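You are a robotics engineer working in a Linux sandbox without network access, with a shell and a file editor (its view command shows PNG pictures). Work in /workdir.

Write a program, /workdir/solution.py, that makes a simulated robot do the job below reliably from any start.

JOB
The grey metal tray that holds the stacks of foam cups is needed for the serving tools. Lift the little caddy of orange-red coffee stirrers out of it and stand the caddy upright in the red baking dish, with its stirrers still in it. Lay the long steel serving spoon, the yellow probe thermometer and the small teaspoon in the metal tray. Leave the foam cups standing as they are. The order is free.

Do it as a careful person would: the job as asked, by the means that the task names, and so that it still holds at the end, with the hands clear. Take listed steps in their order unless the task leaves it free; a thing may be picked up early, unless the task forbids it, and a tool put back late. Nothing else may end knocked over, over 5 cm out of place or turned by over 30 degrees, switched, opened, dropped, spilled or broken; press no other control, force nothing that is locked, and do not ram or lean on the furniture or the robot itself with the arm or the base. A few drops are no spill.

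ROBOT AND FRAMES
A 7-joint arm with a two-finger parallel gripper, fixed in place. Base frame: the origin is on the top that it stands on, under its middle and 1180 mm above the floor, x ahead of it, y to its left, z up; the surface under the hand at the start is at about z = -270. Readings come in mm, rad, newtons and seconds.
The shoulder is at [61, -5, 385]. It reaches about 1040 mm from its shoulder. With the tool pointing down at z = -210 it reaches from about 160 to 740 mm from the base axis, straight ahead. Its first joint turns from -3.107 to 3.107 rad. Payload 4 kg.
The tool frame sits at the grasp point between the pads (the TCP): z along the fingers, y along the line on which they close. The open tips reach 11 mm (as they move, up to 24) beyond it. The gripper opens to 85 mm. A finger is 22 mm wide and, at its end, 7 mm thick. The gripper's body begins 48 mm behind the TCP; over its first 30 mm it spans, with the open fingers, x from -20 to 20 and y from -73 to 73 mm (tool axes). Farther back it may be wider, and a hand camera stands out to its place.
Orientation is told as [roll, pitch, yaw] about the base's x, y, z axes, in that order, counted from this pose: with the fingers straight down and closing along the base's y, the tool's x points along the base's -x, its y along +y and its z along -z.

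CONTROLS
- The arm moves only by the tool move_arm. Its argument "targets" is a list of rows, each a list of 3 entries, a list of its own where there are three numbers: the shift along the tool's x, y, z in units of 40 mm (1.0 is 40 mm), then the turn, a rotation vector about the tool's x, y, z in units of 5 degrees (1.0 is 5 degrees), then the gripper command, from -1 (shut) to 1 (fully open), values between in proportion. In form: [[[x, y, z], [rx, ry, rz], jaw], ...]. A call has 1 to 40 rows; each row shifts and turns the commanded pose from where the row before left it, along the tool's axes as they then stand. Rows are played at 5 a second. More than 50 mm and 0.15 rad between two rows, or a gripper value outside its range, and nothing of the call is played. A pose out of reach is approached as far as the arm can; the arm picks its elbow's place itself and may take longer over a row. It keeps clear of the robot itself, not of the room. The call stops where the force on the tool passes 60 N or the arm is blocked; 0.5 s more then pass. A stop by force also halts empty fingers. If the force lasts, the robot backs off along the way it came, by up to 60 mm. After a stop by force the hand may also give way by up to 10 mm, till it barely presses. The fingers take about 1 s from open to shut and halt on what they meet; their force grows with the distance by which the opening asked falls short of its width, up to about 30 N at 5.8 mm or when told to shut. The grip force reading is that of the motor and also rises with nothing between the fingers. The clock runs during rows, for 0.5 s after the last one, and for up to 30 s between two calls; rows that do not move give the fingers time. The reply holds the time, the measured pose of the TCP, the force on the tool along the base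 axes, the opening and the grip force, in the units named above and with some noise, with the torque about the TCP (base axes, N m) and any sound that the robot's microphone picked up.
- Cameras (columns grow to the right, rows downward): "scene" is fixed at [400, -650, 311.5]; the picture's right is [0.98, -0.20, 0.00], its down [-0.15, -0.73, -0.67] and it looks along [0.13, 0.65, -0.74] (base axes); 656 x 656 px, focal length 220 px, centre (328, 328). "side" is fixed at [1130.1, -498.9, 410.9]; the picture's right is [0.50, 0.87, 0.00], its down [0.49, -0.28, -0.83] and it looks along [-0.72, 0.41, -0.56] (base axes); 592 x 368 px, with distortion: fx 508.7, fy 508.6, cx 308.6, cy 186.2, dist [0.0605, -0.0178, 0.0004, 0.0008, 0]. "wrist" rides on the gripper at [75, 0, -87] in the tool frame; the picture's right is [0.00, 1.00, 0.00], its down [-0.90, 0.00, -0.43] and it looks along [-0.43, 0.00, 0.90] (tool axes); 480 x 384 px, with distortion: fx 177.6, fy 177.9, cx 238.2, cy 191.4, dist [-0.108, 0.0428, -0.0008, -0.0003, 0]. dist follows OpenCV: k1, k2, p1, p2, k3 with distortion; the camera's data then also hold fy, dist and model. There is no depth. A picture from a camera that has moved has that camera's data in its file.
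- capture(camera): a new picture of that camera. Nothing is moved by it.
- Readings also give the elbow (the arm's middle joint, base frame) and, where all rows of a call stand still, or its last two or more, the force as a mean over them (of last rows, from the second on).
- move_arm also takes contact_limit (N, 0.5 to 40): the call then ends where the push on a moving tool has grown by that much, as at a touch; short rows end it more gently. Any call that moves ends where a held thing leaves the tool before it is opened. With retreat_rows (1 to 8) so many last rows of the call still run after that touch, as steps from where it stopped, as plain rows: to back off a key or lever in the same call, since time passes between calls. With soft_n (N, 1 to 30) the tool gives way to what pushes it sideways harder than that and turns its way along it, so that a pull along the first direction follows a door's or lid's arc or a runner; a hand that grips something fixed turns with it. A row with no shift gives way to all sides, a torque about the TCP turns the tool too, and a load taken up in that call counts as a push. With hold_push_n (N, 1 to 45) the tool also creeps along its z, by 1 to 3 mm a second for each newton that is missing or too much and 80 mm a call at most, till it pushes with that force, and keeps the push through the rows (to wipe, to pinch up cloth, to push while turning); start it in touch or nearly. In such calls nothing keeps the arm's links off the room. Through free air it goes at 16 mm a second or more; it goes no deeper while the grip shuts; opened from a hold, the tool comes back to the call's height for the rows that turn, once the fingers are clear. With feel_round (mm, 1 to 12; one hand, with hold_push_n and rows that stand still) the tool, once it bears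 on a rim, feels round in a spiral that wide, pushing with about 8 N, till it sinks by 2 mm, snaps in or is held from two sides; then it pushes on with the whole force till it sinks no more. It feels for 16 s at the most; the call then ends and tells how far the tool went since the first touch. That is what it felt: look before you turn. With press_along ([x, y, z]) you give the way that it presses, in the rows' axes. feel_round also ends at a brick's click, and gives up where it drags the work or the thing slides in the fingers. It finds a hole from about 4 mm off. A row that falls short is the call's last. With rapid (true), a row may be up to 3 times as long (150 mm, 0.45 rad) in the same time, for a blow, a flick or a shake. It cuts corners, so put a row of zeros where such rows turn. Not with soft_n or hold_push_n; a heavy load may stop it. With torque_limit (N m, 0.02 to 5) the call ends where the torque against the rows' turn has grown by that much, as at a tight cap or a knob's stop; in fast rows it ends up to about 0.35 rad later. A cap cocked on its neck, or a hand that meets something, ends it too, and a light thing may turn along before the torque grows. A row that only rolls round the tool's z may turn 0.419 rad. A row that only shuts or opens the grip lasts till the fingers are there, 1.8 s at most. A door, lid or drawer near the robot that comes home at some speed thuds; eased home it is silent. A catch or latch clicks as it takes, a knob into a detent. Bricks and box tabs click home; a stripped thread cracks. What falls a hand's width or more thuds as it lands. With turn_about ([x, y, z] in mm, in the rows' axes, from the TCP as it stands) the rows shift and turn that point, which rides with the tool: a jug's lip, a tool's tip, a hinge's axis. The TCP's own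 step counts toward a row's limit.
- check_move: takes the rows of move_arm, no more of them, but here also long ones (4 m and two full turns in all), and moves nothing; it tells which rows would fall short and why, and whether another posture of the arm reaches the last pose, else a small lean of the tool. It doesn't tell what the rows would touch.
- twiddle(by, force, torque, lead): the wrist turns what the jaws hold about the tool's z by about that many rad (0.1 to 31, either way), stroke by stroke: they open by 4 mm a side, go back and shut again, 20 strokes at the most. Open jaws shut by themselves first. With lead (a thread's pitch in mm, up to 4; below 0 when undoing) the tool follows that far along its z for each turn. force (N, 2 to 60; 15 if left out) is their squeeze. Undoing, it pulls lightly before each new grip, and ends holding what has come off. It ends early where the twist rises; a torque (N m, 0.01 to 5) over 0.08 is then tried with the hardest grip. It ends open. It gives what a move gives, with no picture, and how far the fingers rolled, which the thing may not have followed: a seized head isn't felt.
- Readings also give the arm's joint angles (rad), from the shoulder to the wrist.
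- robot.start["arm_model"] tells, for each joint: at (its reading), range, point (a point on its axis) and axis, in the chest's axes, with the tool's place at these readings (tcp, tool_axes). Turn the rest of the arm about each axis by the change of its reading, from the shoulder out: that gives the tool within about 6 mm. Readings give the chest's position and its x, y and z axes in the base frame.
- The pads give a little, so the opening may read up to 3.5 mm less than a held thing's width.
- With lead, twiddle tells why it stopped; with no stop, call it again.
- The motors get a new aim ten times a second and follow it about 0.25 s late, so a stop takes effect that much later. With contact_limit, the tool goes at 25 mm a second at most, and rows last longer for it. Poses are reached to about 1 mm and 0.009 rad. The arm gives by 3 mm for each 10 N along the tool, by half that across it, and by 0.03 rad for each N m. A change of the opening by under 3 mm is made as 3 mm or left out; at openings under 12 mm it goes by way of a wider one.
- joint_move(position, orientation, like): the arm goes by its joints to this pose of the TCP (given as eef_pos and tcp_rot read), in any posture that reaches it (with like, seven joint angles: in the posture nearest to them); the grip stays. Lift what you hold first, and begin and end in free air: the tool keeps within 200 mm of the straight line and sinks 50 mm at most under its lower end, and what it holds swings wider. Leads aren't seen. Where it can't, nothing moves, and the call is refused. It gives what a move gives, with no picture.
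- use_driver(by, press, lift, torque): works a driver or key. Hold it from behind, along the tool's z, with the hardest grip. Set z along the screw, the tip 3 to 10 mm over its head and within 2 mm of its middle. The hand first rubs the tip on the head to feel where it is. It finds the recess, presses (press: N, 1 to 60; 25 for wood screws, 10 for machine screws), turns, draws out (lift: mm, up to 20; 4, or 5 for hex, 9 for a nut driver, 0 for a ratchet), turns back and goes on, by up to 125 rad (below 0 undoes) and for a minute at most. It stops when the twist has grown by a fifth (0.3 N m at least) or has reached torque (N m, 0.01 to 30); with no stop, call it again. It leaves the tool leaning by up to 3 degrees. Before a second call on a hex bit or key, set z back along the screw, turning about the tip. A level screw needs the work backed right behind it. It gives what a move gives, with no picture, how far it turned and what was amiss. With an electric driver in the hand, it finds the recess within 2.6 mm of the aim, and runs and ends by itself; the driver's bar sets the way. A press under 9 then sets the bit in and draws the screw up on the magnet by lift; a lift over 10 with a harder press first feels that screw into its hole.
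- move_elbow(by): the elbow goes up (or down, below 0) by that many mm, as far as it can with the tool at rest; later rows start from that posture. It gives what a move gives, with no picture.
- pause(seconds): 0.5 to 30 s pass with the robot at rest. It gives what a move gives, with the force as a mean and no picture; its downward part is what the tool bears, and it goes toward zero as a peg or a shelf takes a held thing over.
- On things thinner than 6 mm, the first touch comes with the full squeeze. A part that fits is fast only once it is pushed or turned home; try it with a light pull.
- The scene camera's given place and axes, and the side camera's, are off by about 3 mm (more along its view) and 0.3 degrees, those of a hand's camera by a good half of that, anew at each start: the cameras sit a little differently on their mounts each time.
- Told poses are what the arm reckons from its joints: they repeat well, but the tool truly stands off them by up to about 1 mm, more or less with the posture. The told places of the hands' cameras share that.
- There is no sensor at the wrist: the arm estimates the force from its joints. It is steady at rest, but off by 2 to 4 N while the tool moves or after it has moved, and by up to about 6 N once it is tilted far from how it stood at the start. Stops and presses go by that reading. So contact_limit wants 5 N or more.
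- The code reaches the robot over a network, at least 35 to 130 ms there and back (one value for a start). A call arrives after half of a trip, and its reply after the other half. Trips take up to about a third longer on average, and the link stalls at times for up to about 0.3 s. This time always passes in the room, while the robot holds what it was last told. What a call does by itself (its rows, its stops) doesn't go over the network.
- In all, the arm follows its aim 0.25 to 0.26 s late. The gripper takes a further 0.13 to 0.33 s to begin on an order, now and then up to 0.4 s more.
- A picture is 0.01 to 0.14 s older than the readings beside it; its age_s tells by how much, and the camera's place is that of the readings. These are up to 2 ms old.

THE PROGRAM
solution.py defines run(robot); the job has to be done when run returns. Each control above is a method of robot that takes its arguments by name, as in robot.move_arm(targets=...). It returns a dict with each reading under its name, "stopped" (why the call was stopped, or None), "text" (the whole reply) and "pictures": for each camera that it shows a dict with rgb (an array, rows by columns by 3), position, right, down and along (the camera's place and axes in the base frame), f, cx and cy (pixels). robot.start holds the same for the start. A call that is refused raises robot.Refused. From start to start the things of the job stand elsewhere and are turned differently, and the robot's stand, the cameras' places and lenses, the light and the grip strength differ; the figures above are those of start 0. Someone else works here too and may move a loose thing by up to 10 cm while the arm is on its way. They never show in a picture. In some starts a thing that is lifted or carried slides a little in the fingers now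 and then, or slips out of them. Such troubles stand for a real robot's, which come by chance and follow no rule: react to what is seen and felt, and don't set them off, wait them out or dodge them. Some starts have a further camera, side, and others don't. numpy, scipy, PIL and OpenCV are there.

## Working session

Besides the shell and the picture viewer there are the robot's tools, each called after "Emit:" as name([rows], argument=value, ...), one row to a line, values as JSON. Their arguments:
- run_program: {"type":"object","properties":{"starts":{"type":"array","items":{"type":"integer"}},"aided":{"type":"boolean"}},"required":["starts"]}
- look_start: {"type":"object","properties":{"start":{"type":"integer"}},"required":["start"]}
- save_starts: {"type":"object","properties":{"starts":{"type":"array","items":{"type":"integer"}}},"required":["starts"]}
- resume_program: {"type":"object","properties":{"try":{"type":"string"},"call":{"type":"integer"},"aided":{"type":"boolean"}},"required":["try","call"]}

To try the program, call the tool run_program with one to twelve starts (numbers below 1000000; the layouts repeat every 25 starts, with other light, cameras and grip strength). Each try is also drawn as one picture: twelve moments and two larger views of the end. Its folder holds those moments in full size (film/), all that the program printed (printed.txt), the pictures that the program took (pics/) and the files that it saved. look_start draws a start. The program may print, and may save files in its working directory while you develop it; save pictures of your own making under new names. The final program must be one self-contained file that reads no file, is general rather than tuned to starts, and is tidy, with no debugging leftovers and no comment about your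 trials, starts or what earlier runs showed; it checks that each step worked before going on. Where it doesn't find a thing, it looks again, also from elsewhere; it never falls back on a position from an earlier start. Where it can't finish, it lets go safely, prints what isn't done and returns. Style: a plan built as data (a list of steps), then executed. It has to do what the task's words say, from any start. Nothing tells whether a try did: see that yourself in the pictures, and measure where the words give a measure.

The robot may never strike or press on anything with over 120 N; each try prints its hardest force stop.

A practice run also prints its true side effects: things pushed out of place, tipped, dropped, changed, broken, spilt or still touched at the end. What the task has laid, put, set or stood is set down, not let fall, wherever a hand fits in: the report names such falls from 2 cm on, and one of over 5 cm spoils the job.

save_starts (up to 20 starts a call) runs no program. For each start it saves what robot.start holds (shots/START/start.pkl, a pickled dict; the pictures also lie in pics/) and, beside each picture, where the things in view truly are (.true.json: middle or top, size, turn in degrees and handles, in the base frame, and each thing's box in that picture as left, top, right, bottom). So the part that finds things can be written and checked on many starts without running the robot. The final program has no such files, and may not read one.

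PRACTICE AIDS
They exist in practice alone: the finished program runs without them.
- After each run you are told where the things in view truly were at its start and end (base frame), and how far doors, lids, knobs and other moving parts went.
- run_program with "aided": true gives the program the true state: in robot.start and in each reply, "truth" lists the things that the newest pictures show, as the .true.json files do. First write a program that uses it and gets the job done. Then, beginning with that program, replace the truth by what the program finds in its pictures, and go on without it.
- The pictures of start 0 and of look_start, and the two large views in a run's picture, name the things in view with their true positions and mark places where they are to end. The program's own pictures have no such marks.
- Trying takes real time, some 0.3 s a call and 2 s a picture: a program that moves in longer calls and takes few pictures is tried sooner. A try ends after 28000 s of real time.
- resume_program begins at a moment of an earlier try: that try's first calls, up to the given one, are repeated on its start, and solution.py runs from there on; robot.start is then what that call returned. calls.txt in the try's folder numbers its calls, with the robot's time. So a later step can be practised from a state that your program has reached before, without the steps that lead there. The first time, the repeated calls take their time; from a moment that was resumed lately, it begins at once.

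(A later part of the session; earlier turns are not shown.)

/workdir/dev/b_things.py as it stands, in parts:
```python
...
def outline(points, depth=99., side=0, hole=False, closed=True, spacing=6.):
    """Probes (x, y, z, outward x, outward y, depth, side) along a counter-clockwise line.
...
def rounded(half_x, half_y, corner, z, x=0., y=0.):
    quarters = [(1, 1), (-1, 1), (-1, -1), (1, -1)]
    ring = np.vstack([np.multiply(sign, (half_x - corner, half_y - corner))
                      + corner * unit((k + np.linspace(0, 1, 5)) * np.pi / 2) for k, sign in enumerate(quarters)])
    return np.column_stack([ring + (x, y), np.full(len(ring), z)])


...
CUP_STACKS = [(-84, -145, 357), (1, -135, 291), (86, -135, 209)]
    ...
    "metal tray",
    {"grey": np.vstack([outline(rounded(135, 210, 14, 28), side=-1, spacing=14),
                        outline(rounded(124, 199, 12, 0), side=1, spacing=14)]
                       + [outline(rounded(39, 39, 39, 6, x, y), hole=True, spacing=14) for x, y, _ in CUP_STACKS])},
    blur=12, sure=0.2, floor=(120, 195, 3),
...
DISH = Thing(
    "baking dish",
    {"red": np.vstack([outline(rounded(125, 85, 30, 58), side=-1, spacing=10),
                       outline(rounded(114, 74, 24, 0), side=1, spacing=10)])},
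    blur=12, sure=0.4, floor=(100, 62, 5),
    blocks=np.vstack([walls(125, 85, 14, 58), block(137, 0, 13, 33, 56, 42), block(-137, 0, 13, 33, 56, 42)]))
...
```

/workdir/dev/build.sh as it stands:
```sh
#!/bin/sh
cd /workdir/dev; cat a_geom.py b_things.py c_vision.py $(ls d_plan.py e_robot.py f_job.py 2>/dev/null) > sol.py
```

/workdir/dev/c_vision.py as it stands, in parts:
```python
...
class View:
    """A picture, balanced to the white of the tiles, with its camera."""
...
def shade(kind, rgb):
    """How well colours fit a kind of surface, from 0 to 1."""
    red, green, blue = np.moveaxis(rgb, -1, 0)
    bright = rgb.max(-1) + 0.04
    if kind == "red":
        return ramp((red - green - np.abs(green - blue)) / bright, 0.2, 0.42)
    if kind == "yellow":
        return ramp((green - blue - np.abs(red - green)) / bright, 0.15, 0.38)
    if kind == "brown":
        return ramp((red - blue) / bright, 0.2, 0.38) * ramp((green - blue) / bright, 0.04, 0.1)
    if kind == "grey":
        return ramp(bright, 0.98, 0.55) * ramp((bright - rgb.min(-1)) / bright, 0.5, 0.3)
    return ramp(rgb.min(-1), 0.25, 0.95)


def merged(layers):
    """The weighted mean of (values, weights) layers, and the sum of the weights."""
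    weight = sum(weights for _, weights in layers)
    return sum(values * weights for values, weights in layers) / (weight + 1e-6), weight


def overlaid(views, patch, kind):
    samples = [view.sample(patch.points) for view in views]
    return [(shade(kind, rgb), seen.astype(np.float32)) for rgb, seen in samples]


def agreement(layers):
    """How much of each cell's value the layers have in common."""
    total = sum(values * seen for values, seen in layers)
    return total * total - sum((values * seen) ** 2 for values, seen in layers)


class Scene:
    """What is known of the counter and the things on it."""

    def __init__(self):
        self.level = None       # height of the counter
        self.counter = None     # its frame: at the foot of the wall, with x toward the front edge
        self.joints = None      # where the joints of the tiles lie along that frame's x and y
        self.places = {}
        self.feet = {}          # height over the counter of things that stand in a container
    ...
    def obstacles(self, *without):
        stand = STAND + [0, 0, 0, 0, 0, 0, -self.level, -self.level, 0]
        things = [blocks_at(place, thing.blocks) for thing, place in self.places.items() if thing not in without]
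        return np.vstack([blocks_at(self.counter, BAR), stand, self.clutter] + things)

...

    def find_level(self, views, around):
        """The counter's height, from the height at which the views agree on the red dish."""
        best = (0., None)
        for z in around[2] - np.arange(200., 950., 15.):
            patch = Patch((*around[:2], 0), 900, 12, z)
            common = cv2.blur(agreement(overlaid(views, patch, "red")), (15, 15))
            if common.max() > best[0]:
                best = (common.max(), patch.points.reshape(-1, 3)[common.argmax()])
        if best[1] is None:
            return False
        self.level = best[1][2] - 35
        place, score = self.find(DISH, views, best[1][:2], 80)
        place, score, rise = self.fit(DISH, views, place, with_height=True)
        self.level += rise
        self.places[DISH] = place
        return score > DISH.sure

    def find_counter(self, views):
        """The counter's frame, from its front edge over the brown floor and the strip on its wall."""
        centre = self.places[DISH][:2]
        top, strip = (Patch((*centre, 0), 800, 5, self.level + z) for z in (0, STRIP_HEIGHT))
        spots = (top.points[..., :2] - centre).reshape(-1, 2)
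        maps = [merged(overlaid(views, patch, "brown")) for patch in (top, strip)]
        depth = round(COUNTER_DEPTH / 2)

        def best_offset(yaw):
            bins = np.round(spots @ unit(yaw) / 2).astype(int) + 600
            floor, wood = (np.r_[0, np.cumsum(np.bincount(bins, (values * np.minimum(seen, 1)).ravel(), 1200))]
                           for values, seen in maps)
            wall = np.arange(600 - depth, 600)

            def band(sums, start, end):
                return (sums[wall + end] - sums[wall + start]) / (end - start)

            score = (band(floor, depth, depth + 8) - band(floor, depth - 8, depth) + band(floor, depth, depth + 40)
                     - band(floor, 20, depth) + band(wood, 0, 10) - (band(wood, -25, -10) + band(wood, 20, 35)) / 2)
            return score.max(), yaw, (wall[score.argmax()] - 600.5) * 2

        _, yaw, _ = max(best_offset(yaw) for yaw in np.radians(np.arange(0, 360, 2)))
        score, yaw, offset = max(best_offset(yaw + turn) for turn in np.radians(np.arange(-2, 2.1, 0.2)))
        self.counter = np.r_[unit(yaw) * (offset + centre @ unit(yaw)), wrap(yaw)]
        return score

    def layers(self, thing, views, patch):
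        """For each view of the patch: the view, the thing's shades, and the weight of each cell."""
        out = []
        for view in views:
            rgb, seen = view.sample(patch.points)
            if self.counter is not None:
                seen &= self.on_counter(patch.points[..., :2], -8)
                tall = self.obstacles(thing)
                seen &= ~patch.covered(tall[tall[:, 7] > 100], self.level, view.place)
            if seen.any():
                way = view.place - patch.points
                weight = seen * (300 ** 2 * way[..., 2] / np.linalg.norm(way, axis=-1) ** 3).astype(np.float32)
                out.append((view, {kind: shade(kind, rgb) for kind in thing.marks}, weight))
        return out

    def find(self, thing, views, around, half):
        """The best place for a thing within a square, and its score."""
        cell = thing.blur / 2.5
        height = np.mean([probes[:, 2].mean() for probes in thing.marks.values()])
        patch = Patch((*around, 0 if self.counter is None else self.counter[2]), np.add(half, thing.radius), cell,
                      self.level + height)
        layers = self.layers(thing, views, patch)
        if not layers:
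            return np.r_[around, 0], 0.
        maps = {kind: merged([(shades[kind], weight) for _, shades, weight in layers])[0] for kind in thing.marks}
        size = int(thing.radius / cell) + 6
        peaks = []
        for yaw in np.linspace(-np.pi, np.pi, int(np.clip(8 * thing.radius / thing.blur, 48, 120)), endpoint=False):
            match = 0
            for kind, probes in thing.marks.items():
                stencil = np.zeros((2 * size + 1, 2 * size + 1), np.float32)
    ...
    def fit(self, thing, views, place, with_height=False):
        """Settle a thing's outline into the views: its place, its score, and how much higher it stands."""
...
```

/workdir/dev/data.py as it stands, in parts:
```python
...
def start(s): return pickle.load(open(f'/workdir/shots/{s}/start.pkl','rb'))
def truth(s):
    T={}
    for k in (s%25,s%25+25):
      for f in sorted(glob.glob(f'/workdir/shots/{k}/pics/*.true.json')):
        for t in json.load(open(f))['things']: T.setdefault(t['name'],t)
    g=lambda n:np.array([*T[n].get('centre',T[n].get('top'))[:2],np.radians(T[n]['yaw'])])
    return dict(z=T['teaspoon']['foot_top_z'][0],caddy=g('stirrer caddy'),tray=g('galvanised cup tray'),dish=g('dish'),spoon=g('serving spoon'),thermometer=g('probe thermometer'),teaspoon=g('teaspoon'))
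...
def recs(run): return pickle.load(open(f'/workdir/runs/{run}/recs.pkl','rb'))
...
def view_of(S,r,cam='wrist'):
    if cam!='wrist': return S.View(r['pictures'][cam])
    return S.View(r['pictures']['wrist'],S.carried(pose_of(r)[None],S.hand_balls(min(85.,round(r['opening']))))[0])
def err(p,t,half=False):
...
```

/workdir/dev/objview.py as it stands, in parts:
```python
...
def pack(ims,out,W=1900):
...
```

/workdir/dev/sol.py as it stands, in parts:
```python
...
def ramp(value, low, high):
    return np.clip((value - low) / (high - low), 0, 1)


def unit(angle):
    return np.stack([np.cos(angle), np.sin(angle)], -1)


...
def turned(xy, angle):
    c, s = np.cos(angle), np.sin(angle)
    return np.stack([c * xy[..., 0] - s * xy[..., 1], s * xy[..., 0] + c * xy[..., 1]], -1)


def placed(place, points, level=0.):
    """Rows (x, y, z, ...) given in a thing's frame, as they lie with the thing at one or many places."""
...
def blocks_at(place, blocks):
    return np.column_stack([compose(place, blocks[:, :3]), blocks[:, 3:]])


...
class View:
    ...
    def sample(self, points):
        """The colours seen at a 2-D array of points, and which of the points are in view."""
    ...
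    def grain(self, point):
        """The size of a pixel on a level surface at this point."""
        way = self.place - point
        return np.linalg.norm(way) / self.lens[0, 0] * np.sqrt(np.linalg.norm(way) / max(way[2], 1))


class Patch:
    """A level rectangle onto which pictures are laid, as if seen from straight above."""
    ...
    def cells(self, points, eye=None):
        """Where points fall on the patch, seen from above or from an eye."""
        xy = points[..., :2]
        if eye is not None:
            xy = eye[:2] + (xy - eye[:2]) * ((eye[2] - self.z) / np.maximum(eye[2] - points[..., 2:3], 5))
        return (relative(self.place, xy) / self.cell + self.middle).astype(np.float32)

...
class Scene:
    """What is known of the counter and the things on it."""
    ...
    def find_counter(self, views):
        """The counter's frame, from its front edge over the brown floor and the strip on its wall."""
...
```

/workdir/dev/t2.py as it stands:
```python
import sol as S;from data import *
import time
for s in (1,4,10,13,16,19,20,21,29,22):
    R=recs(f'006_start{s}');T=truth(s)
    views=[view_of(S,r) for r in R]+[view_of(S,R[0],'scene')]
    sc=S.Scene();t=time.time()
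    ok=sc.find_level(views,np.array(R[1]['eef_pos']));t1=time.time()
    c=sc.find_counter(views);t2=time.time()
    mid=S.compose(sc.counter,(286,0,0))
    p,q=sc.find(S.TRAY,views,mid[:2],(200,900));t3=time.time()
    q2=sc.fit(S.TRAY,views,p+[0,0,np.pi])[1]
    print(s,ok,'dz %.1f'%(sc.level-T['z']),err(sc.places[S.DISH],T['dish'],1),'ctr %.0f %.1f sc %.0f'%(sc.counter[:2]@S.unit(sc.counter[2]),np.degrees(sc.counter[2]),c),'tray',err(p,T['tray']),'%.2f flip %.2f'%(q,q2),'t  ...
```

View /tmp/m.png

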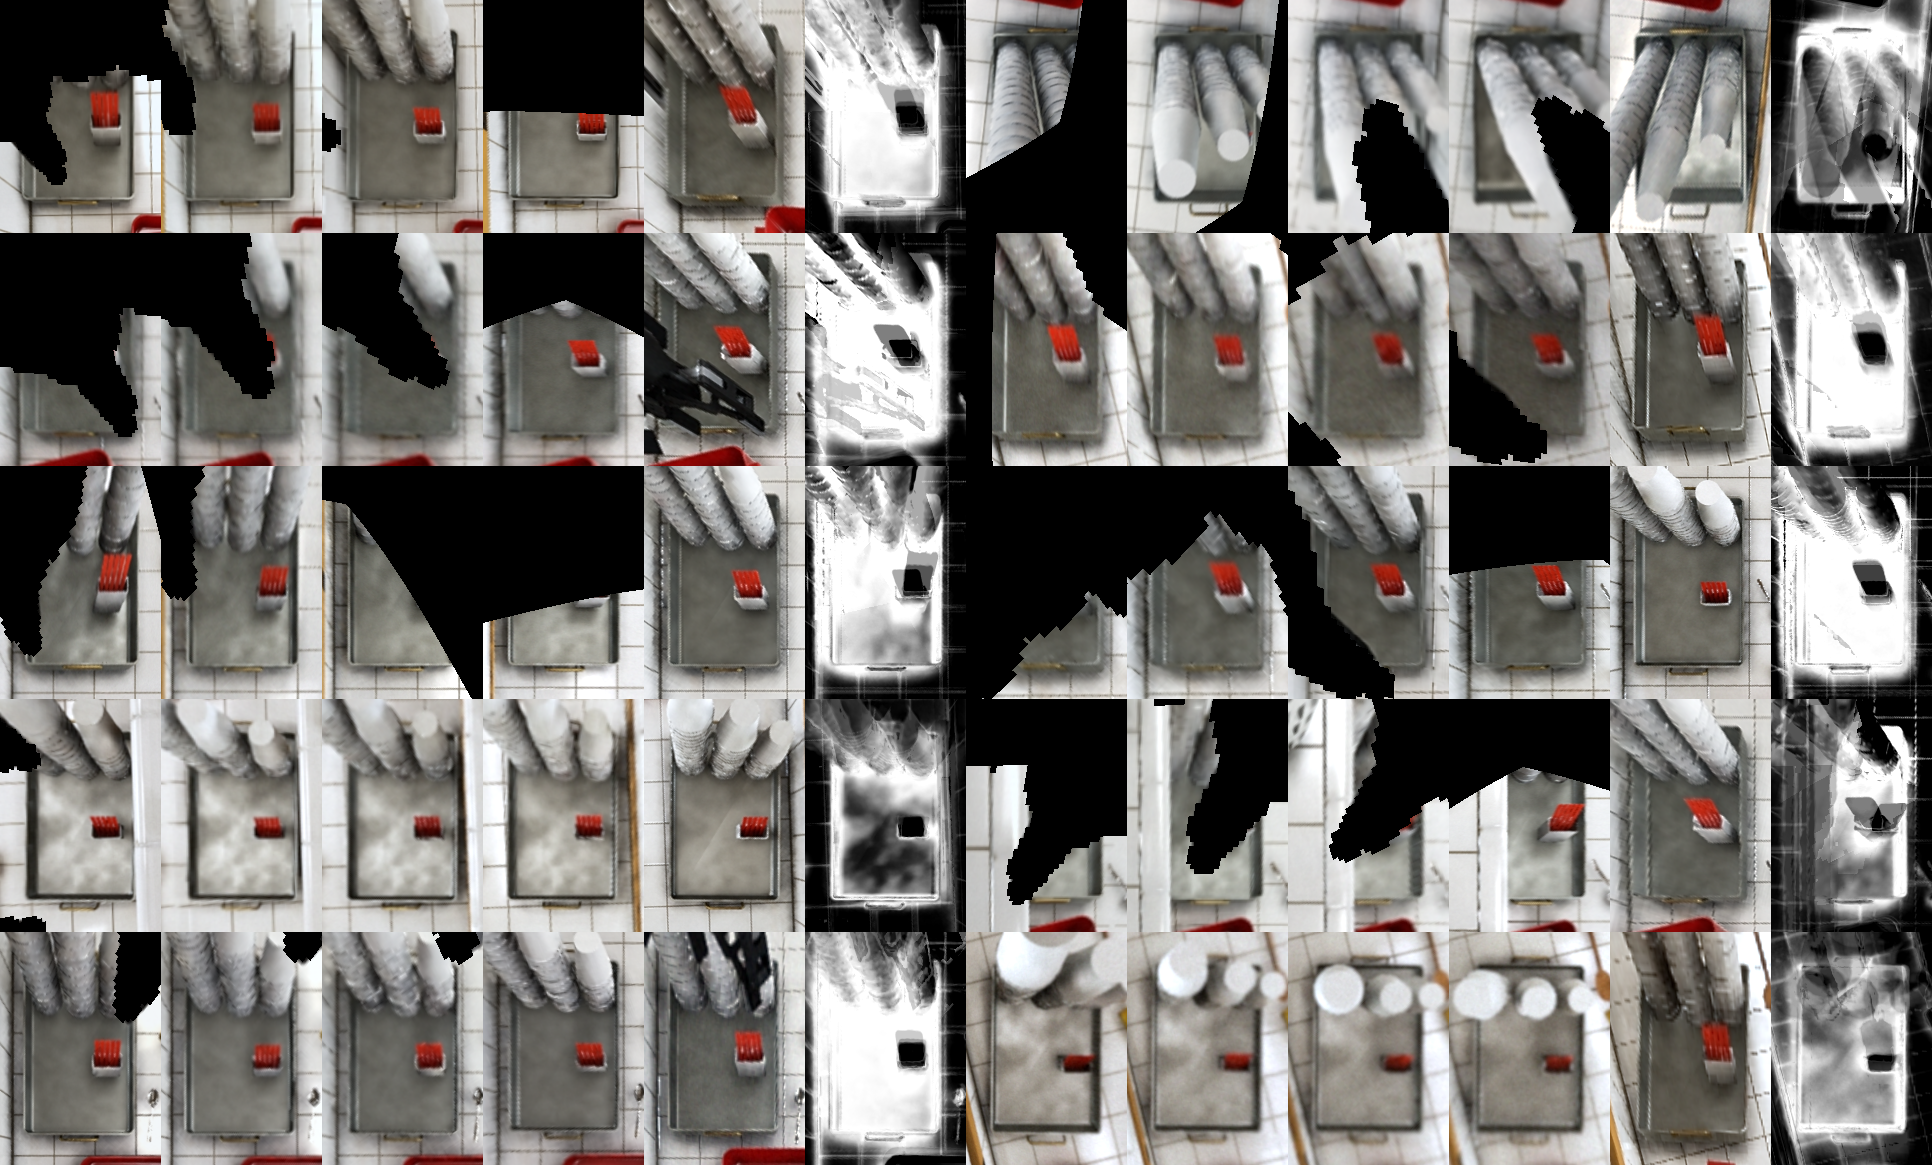

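```bash
cd /workdir/dev; cat > t4.py <<'E'
import sol as S;from data import *
import cv2
rows=[]
for s in (1,4,10,13,16,19,20,21,29,22):
    R=recs(f'006_start{s}');T=truth(s)
    views=[view_of(S,r) for r in R]+[view_of(S,R[0],'scene')]
    ims=[]
    for k,h in (('spoon',(160,50)),('teaspoon',(100,50))):
      P=S.Patch(T[k],h,1.4,T['z']+10)
      out=[]
      for v in views:
        rgb,seen=v.sample(P.points);out.append((-seen.mean().round(1),v.grain(P.points[20,20]),rgb*seen[...,None]*0.85))
      out.sort(key=lambda o:o[:2])
      ims+=[o[2] for o in out[:4]]
    rows.append(np.hstack(ims))
im=np.vstack(rows)
cv2.imwrite('/tmp/m.png',np.clip(im[...,::-1]*255,0,255).astype('u1'))
E
python3 t4.py; ls ../runs/004_start0/pics ../runs/005_start0/pics | grep png | tr '\n' ' '
```

```text
000_scene.png 000_side.png 000_wrist.png 006_wrist.png 009_wrist.png 011_wrist.png 015_wrist.png 018_wrist.png 021_wrist.png 024_wrist.png 026_wrist.png 030_wrist.png 032_wrist.png 035_side.png 036_scene.png 000_scene.png 000_side.png 000_wrist.png 045_wrist.png 049_wrist.png 054_wrist.png 057_wrist.png 058_side.png 061_wrist.png 068_wrist.png 074_wrist.png 077_wrist.png 082_wrist.png 086_wrist.png 087_side.png 090_wrist.png 097_wrist.png 103_wrist.png 107_wrist.png 111_wrist.png 115_wrist.png 116_side.png 118_wrist.png 125_wrist.png 131_wrist.png 134_wrist.png 139_wrist.png 142_wrist.png 143_side.png 145_wrist.png 152_wrist.png 
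```

View /tmp/m.png

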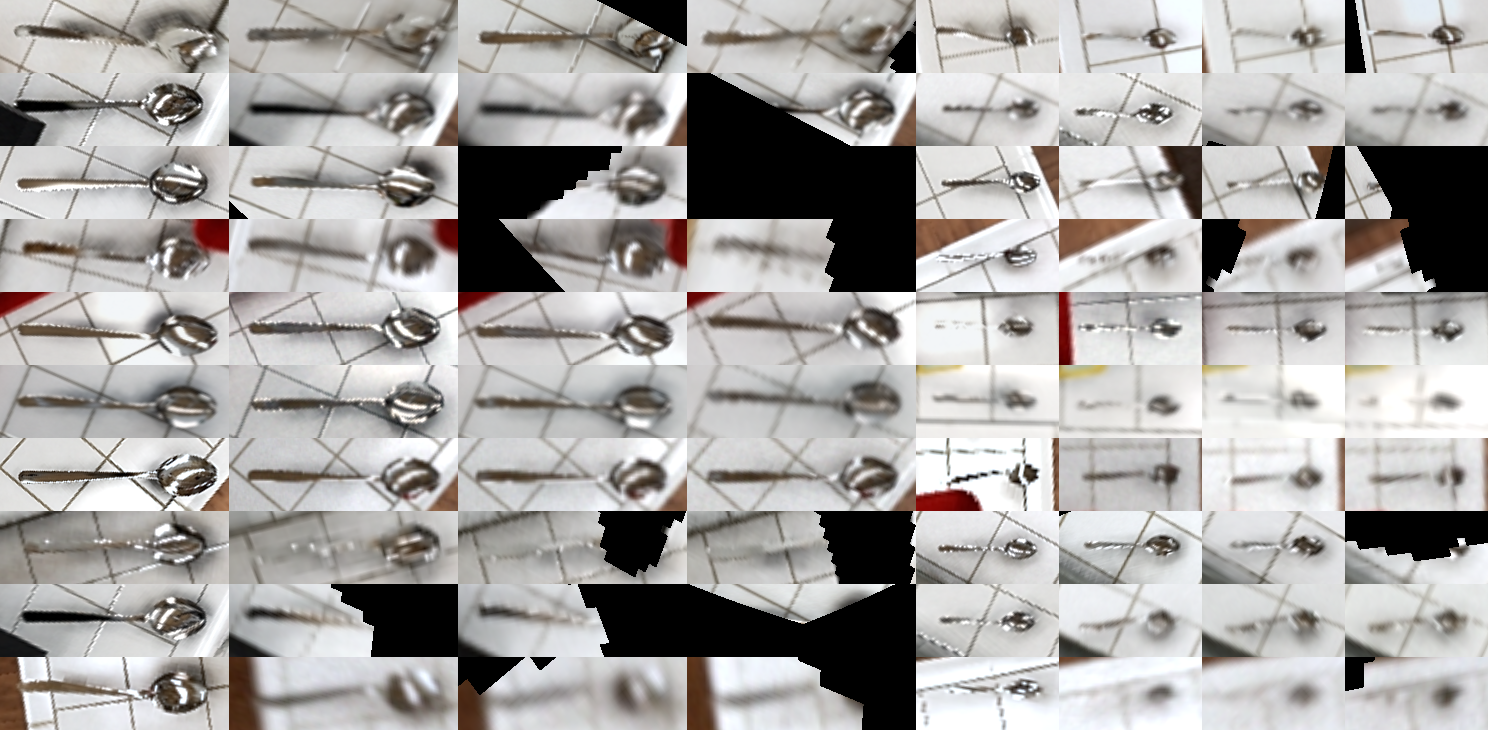

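```bash
cd /workdir/dev; python3 - <<'E'
import re
s=open('c_vision.py').read()
s=s.replace('''        return ramp(bright, 0.98, 0.55) * ramp((bright - rgb.min(-1)) / bright, 0.5, 0.3)
''','''        return ramp(-np.log(bright), -0.2, 1.3) * ramp(red - blue, 0.2, 0.12)
''')
old=s[s.index('def agreement(layers):'):s.index('class Scene:')]
s=s.replace(old,'')
old=s[s.index('    def find_level'):s.index('    def find_counter')]
s=s.replace(old,'''    def find_level(self, views, around):
        """The counter's height: that at which the views agree on a red patch of the dish's size."""
        best = (0., None)
        for z in around[2] - np.arange(200., 950., 15.):
            patch = Patch((*around[:2], 0), 900, 12, z)
            mean, seen = merged(overlaid(views, patch, "red"))
            red = (mean * seen / (seen + 1)) ** 2
            blob = cv2.GaussianBlur(red, (0, 0), 4) - cv2.GaussianBlur(red, (0, 0), 8)
            if blob.max() > best[0]:
                best = (blob.max(), patch.points.reshape(-1, 3)[blob.argmax()])
        if best[1] is None:
            return False
        self.level = best[1][2] - 35
        place, score = self.find(DISH, views, best[1][:2], 80)
        place, score, rise = self.fit(DISH, views, place, with_height=True)
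        self.level += rise
        self.places[DISH] = place
        return score > DISH.sure

''')
s=s.replace('''    def layers(self, thing, views, patch):
        """For each view of the patch: the view, the thing's shades, and the weight of each cell."""
        out = []''','''    def layers(self, thing, views, patch, place=None):
        """For each view of the patch: the view, the thing's shades, and the weight of each cell."""
        out = []''')
s=s.replace('''                tall = self.obstacles(thing)
''','''                tall = self.obstacles(thing)
                if place is not None:
                    tall = np.vstack([tall, blocks_at(place, thing.blocks)])
''')
s=s.replace('''        layers = self.layers(thing, views, patch)
        state, score''','''        layers = self.layers(thing, views, patch, place)
        state, score''')
open('c_vision.py','w').write(s)
s=open('b_things.py').read()
s=s.replace('''side=1, spacing=14)]
                       + [outline(rounded(39, 39, 39, 6, x, y), hole=True, spacing=14) for x, y, _ in CUP_STACKS])},''','''side=1, spacing=14)])},''')
open('b_things.py','w').write(s)
s=open('data.py').read()
s=s.replace("if cam!='wrist': return S.View(r['pictures'][cam])\n    return S.View(r['pictures']['wrist']","return S.View(r['pictures'][cam]")
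open('data.py','w').write(s)
E
sh build.sh; python3 t2.py
```

```text
1 True dz -1.4 (  1.1  -0.3   -0.1) ctr -201 90.2 sc 166 tray ( -0.2  41.2   -0.2) 0.20 flip 0.14 t 2.1 0.4 1.5
4 True dz -2.4 (  8.6   1.1    0.3) ctr -55 90.0 sc 164 tray ( 99.2 929.4  179.4) 0.17 flip 0.19 t 1.4 0.3 1.3
10 True dz -0.1 (  0.1   1.1   -0.1) ctr -198 135.0 sc 219 tray (  4.1  24.9  179.7) 0.17 flip 0.29 t 1.3 0.3 1.2
13 False dz -48.8 ( 26.3  37.5   -0.4) ctr 192 0.0 sc 194 tray (-20.1   6.9    0.0) 0.51 flip 0.28 t 1.2 0.3 1.1
16 True dz -0.2 ( -2.3   2.6    0.0) ctr 151 45.0 sc 278 tray (  1.5  16.2    0.3) 0.28 flip 0.22 t 1.2 0.3 1.2
19 True dz -6.7 (  1.6  -0.7    0.1) ctr 159 0.0 sc 250 tray ( -2.5  11.6    0.3) 0.22 flip 0.20 t 1.2 0.2 1.2
20 True dz -1.9 (  0.6  -2.0   -0.3) ctr 152 45.0 sc 296 tray ( -4.8  28.9   -0.0) 0.18 flip 0.16 t 1.4 0.4 2.0
21 True dz -1.6 ( -0.3   0.8   -0.0) ctr -192 135.0 sc 282 tray ( -5.5  16.5    0.7) 0.15 flip 0.15 t 1.8 0.5 1.8
29 True dz -3.7 (  1.5   1.7    0.1) ctr -128 90.0 sc 157 tray ( 20.5  25.8 -180.0) 0.05 flip 0.06 t 1.9 0.4 1.3
22 True dz -11.3 ( -6.8  -0.6    0.3) ctr 166 0.0 sc 245 tray (  2.1   1.3    0.6) 0.32 flip 0.22 t 1.5 0.3 1.3
```

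```bash
cd /workdir/dev; cat > t5.py <<'E'
import sol as S;from data import *
import time
for s in (1,4,10,13,16,19,20,21,29,22):
    R=recs(f'006_start{s}');T=truth(s)
    views=[view_of(S,r) for r in R]+[view_of(S,R[0],'scene')]
    sc=S.Scene();sc.level=T['z'];sc.places[S.DISH]=T['dish'];sc.find_counter(views)
    p,q,_=sc.fit(S.TRAY,views,T['tray'])
    p2,q2,_=sc.fit(S.TRAY,views,T['tray']+[0,0,np.pi])
    d,qd,_=sc.fit(S.DISH,views,T['dish'])
    print(s,'ctr %.0f %.1f'%(sc.counter[:2]@S.unit(sc.counter[2]),np.degrees(sc.counter[2])),'tray',err(p,T['tray']),'%.2f flip %.2f'%(q,q2),'dish',err(d,T['dish']),'%.2f'%qd)
E
python3 t5.py
```

```text
1 ctr -198 90.0 tray (  0.2  13.2    0.0) 0.24 flip 0.16 dish (  1.8  -0.1    0.0) 0.74
4 ctr -60 90.0 tray ( 25.8  19.8    0.1) 0.13 flip 0.13 dish ( -5.1  20.4   17.8) 0.47
10 ctr -199 135.0 tray (  4.2  22.9    0.0) 0.28 flip 0.19 dish (  0.3   1.2    0.5) 0.76
13 ctr 157 0.0 tray ( -0.0   0.0    0.4) 0.44 flip 0.27 dish ( -0.7  -7.3   -3.0) 0.34
16 ctr 153 45.0 tray (  1.3  15.7    0.0) 0.28 flip 0.23 dish ( -2.1   2.1    0.0) 0.67
19 ctr 161 0.0 tray ( -3.8   7.4    0.7) 0.25 flip 0.20 dish (  1.7  -1.4    0.5) 0.73
20 ctr 152 45.0 tray ( -3.0  28.6    0.4) 0.19 flip 0.16 dish (  0.4  -2.5    0.0) 0.75
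21 ctr -189 135.0 tray ( -5.5  15.7    0.0) 0.16 flip 0.16 dish ( -1.7   0.7    0.0) 0.78
29 ctr -126 90.0 tray ( 24.0  22.2    0.0) 0.06 flip 0.06 dish (  1.2   7.7    1.2) 0.38
22 ctr 155 0.0 tray (  0.7  -2.0    1.0) 0.33 flip 0.19 dish (  2.1  -2.8   -2.5) 0.49
```

```bash
cd /workdir/dev; cat > viz.py <<'E'
import sol as S,cv2,numpy as np
def show(sc,thing,views,place,cell=1.5,reach=None,half=None,foot=0):
    P=S.Patch(place,half or thing.radius+40,cell,sc.level+10);out=[]
    for view,shades,w in sc.layers(thing,views,P,place):
        rgb,_=view.sample(P.points)
        for k in [None]+list(shades):
            im=np.clip((rgb*.85 if k is None else np.dstack([shades[k]]*3))*255,0,255).astype('u1').copy()
            im[w==0]=im[w==0]//3+np.array([0,0,60],'u1')
            for kind,pr in thing.marks.items():
                pts=S.placed(place,pr[:,:3],sc.level+sc.feet.get(thing,0));way=view.place-pts
                f=np.sign((way[:,:2]*S.turned(pr[:,3:5],place[2])).sum(1)-0.2*way[:,2])*pr[:,6]>=0
                for u,v in P.cells(pts[f],view.place): cv2.circle(im,(int(round(u)),int(round(v))),0,(0,255,0),-1)
            out.append(im)
    return out
def save(ims,f='/tmp/m.png',W=1900):
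    from objview import pack;from PIL import Image
    pack([Image.fromarray(i) for i in ims],f,W)
E
cat > t6.py <<'E'
import sol as S;from data import *;from viz import *
ims=[]
for s in (20,29,10):
    R=recs(f'006_start{s}');T=truth(s)
    views=[view_of(S,r) for r in R[1:4:2]]+[view_of(S,R[0],'scene')]
    sc=S.Scene();sc.level=T['z'];sc.places[S.DISH]=T['dish'];sc.find_counter(views)
    ims+=show(sc,S.TRAY,views,T['tray'],1.3,half=(200,280))
save(ims)
E
python3 t6.py
```

```text
(no output)
```

View /tmp/m.png

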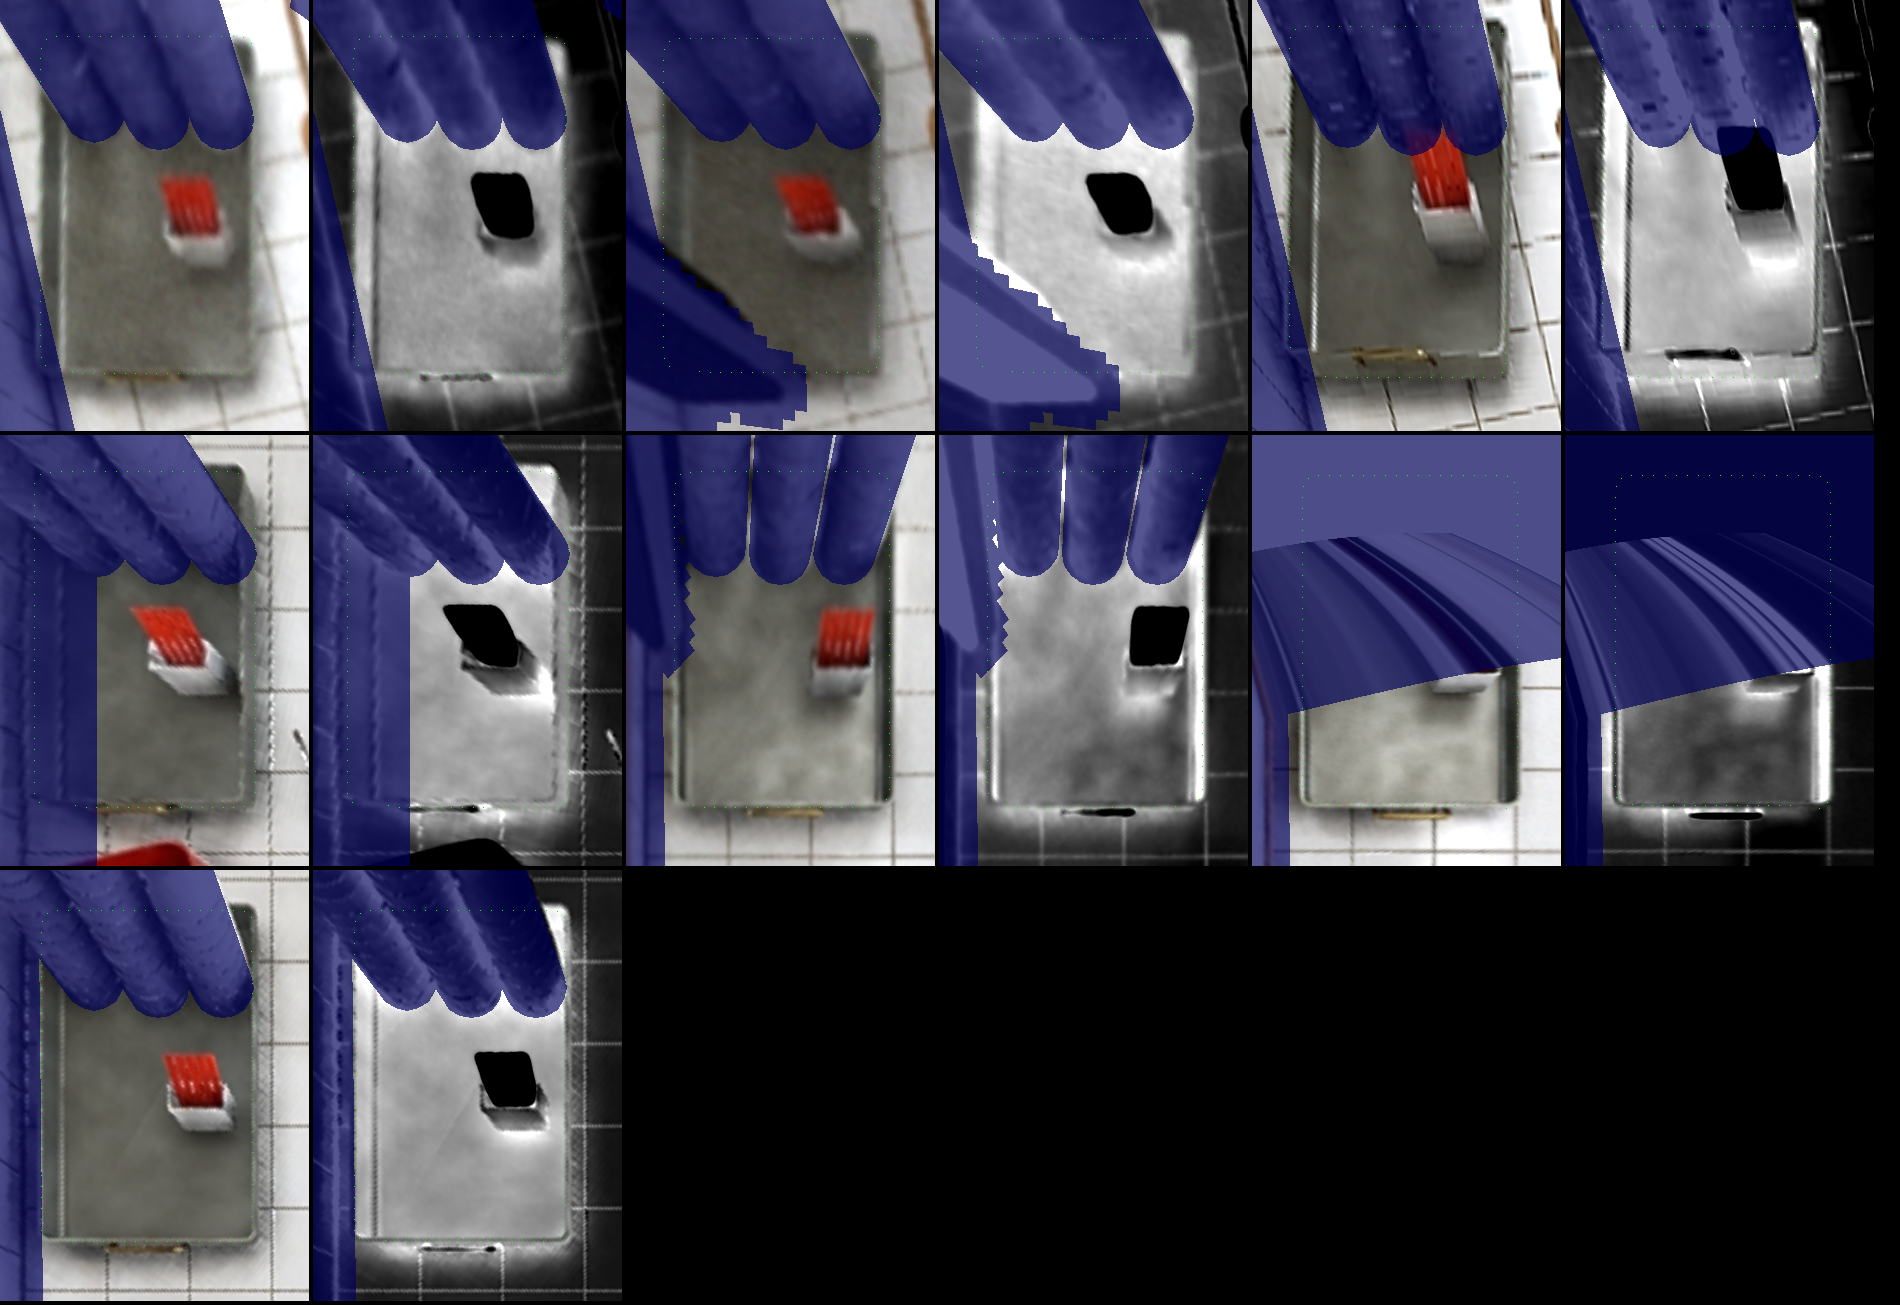

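```bash
cd /workdir/dev; cat > t7.py <<'E'
import sol as S;from data import *;from viz import *
ims=[]
for s in (4,29,19):
    R=recs(f'006_start{s}');T=truth(s)
    views=[view_of(S,r) for r in R]+[view_of(S,R[0],'scene')]
    for z in (0,160):
        P=S.Patch((*T['dish'][:2],0),800,5,T['z']+z)
        L=[v.sample(P.points) for v in views]
        m,w=S.merged([(rgb,seen[...,None].astype('f')) for rgb,seen in L])
        ims.append(np.clip(m*.85*255,0,255).astype('u1'))
        m,w=S.merged(S.overlaid(views,P,'brown'));ims.append(np.dstack([(m*255).astype('u1')]*3))
    ims.append(cv2.resize(np.array(R[0]['pictures']['scene']['rgb']),(321,321),interpolation=cv2.INTER_AREA))
save(ims,W=1630)
E
python3 t7.py
```

```text
(no output)
```

View /tmp/m.png

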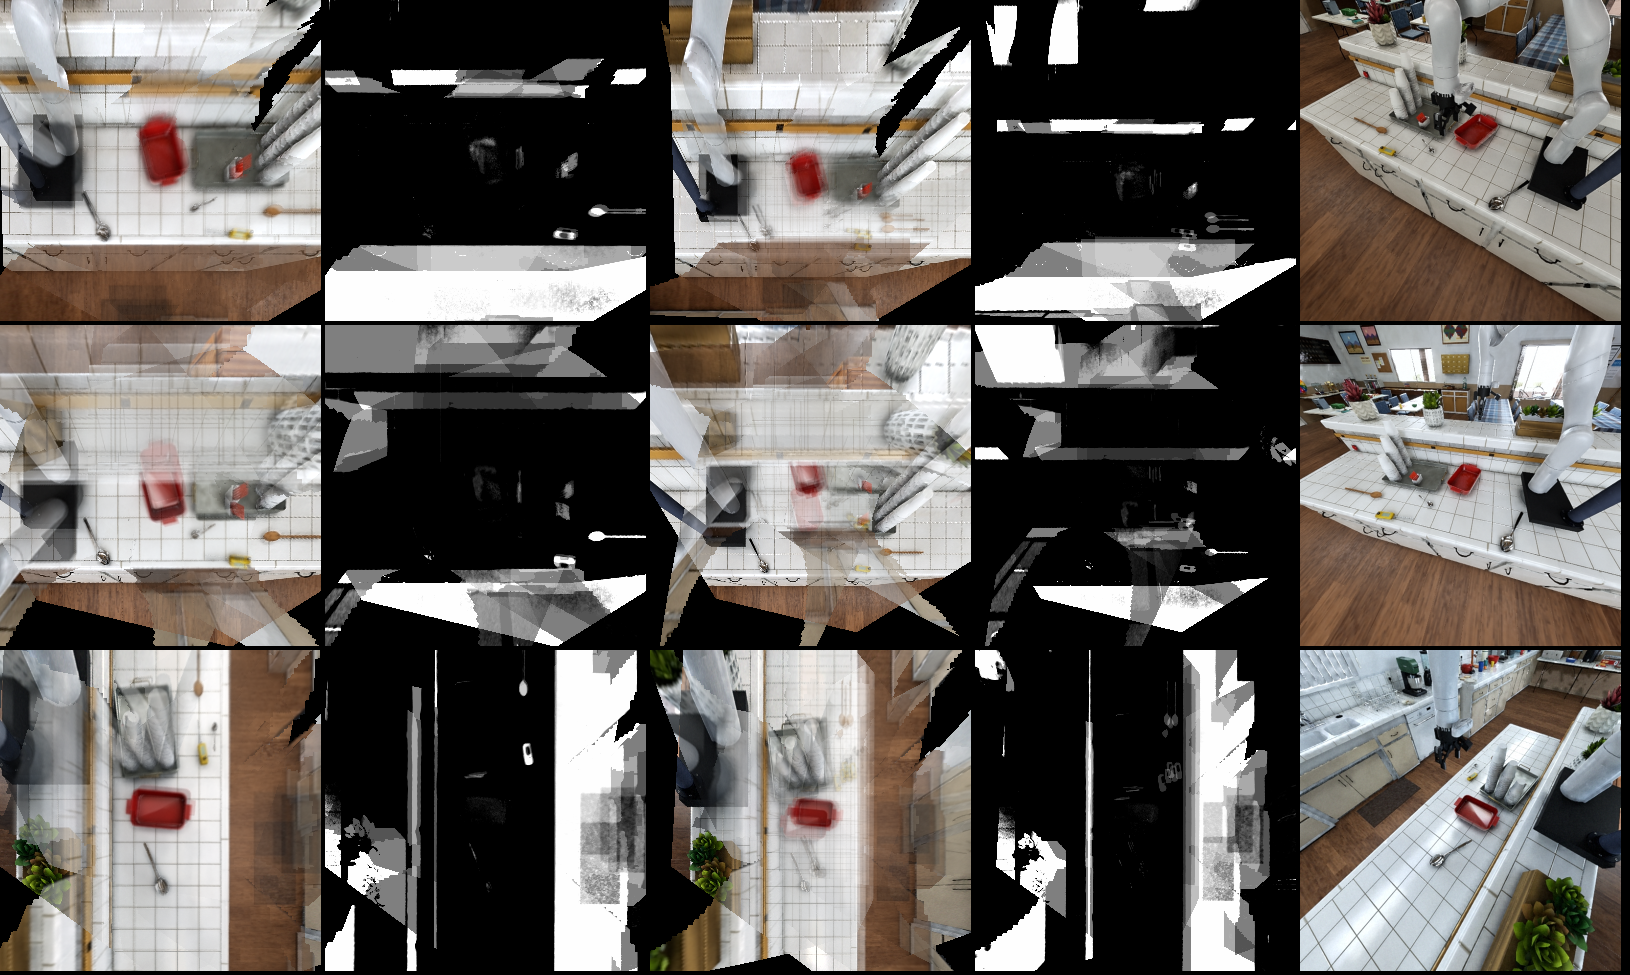

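```bash
cd /workdir/dev; python3 - <<'E'
s=open('c_vision.py').read()
s=s.replace('''        maps = [merged(overlaid(views, patch, "brown")) for patch in (top, strip)]
''','''        maps = (np.max([values * seen for values, seen in overlaid(views, top, "brown")], 0),
                merged(overlaid(views, strip, "brown"))[0])
''')
s=s.replace('''np.bincount(bins, (values * np.minimum(seen, 1)).ravel(), 1200))]
                           for values, seen in maps)''','''np.bincount(bins, values.ravel(), 1200))] for values in maps)''')
open('c_vision.py','w').write(s)
s=open('b_things.py').read()
s=s.replace('''np.vstack([outline(rounded(135, 210, 14, 28), side=-1, spacing=14),
                        outline(rounded(124, 199, 12, 0), side=1, spacing=14)])},''','''outline(rounded(135, 210, 14, 28), side=-1, spacing=10)},''')
open('b_things.py','w').write(s)
E
sh build.sh; python3 t2.py; for s in 1 4 10 13 16 19 20 21 29 22; do head -c 300 ../runs/006_start$s/printed.txt | head -2; done; python3 -c "
from data import *
r=start(0);print(r.keys());print(r['arm_model'])"
```

```text
1 True dz -1.4 (  1.1  -0.3   -0.1) ctr -201 90.2 sc 197 tray ( -0.2   9.5    0.2) 0.38 flip 0.31 t 1.9 0.3 1.3
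4 True dz -2.4 (  8.6   1.1    0.3) ctr -189 90.0 sc 224 tray ( 16.2   6.0   -5.8) 0.08 flip 0.06 t 1.4 0.3 1.8
10 True dz -0.1 (  0.1   1.1   -0.1) ctr -198 135.0 sc 243 tray (  4.6  -5.0    0.1) 0.50 flip 0.20 t 1.7 0.4 1.8
13 False dz -48.8 ( 26.3  37.5   -0.4) ctr 176 0.2 sc 215 tray (-19.5   7.5    0.5) 0.42 flip 0.23 t 1.8 0.2 1.1
16 True dz -0.2 ( -2.3   2.6    0.0) ctr 151 45.0 sc 318 tray (  2.6 -161.2 -179.0) 0.29 flip 0.29 t 1.8 0.3 1.4
19 True dz -6.7 (  1.6  -0.7    0.1) ctr 159 0.0 sc 285 tray ( -2.1   7.4    0.3) 0.29 flip 0.23 t 1.5 0.4 1.7
20 True dz -1.9 (  0.6  -2.0   -0.3) ctr 152 45.0 sc 316 tray (  3.4  97.2   -2.4) 0.26 flip 0.10 t 1.8 0.3 1.9
21 True dz -1.6 ( -0.3   0.8   -0.0) ctr -195 134.8 sc 310 tray ( -0.5  -1.7   -0.2) 0.35 flip 0.27 t 1.7 0.3 1.1
29 True dz -3.7 (  1.5   1.7    0.1) ctr -138 -90.0 sc 214 tray (  0.7  93.0    3.5) 0.01 flip 0.02 t 1.6 0.4 1.6
22 True dz -11.3 ( -6.8  -0.6    0.3) ctr 166 0.0 sc 241 tray (  2.7   1.2    0.3) 0.38 flip 0.22 t 1.9 0.3 1.7
[-0.538, 0.808, -1.079, 1.58, 0.747, 1.215, 2.456] 3.08 [-0.197, 0.445, -0.449, 1.14, 0.183, 1.595, -0.143]
[0.302, 0.555, -0.443, 1.415, 0.243, 1.225, 2.374] 2.57 [0.586, 0.457, 0.035, 1.031, -0.017, 1.656, 0.01]
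[0.234, 0.459, -0.44, 1.693, 0.22, 1.04, 2.395] 2.6 [0.504, 0.302, -0.049, 1.262, 0.012, 1.578, -0.007]
[-1.253, 0.817, 0.065, 1.637, -0.073, 0.689, -1.789] -1.85 [-1.497, 0.564, -0.344, 1.408, 0.192, 1.203, -0.159]
[0.201, 0.71, -0.276, 1.986, 0.382, 0.496, 2.389] 2.75 [0.464, 0.316, 0.089, 1.773, -0.026, 1.047, 0.024]
[-0.005, 0.88, -0.536, 1.677, 0.611, 0.757, 2.314] 2.82 [0.298, 0.506, -0.038, 1.47, 0.019, 1.169, -0.01]
[0.939, 0.908, -0.077, 1.417, 0.08, 0.817, 2.1] 2.16 [1.192, 0.675, 0.408, 1.203, -0.26, 1.312, 0.188]
[1.531, 0.422, -0.129, 1.557, 0.058, 1.168, 1.47] 1.52 [1.419, 0.368, -0.312, 1.183, 0.106, 1.604, -0.086]
[-0.386, 0.489, 0.417, 1.395, -0.199, 1.3, -2.328] -2.5 [-0.686, 0.449, -0.075, 1.044, 0.033, 1.653, -0.019]
[-1.018, 0.894, 0.103, 1.45, -0.112, 0.803, -1.981] -2.07 [-1.258, 0.675, -0.349, 1.211, 0.223, 1.293, -0.157]
dict_keys(['stopped', 'text', 't', 'eef_pos', 'tcp_rot', 'contact_force', 'moment', 'opening', 'grip_force', 'joint angles', 'elbow', 'chest position', 'chest axes', 'pictures', 'arm_model'])
{'at': [0.22864, 0.82345, 0.60685, 1.81828, -0.68557, 0.72222, -2.37853], 'range': [[-3.05433, 3.05433], [-2.19911, 2.19911], [-3.05433, 3.05433], [0.03491, 2.53073], [-3.05433, 3.05433], [-2.04204, 2.04204], [-3.05433, 3.05433]], 'point': [[60.0, 0.0, -128.3], [61.2, -5.2, 0.0], [213.0, 23.5, 143.0], [364.5, 64.2, 283.4], [465.2, -25.3, 124.3], [516.0, -73.6, 44.7], [516.0, -73.4, -122.7]], 'axis': [[0.0, 0.0, 1.0], [-0.2267, 0.974, 0.0], [-0.7144, -0.1663, -0.6797], [0.1914, 0.8879, -0.4183], [-0.4777, 0.4565, 0.7506], [0.691, 0.7229, 0.0], [0.0003, -0.0003, 1.0]], 'slides': [False, False, False, False, False, False, False], 'tcp': [516.0, -73.3, -264.8], 'tool_axes': [[-1.0, -0.0002, 0.0003], [-0.0002, 1.0, 0.0003], [-0.0003, 0.0003, -1.0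]]}
```

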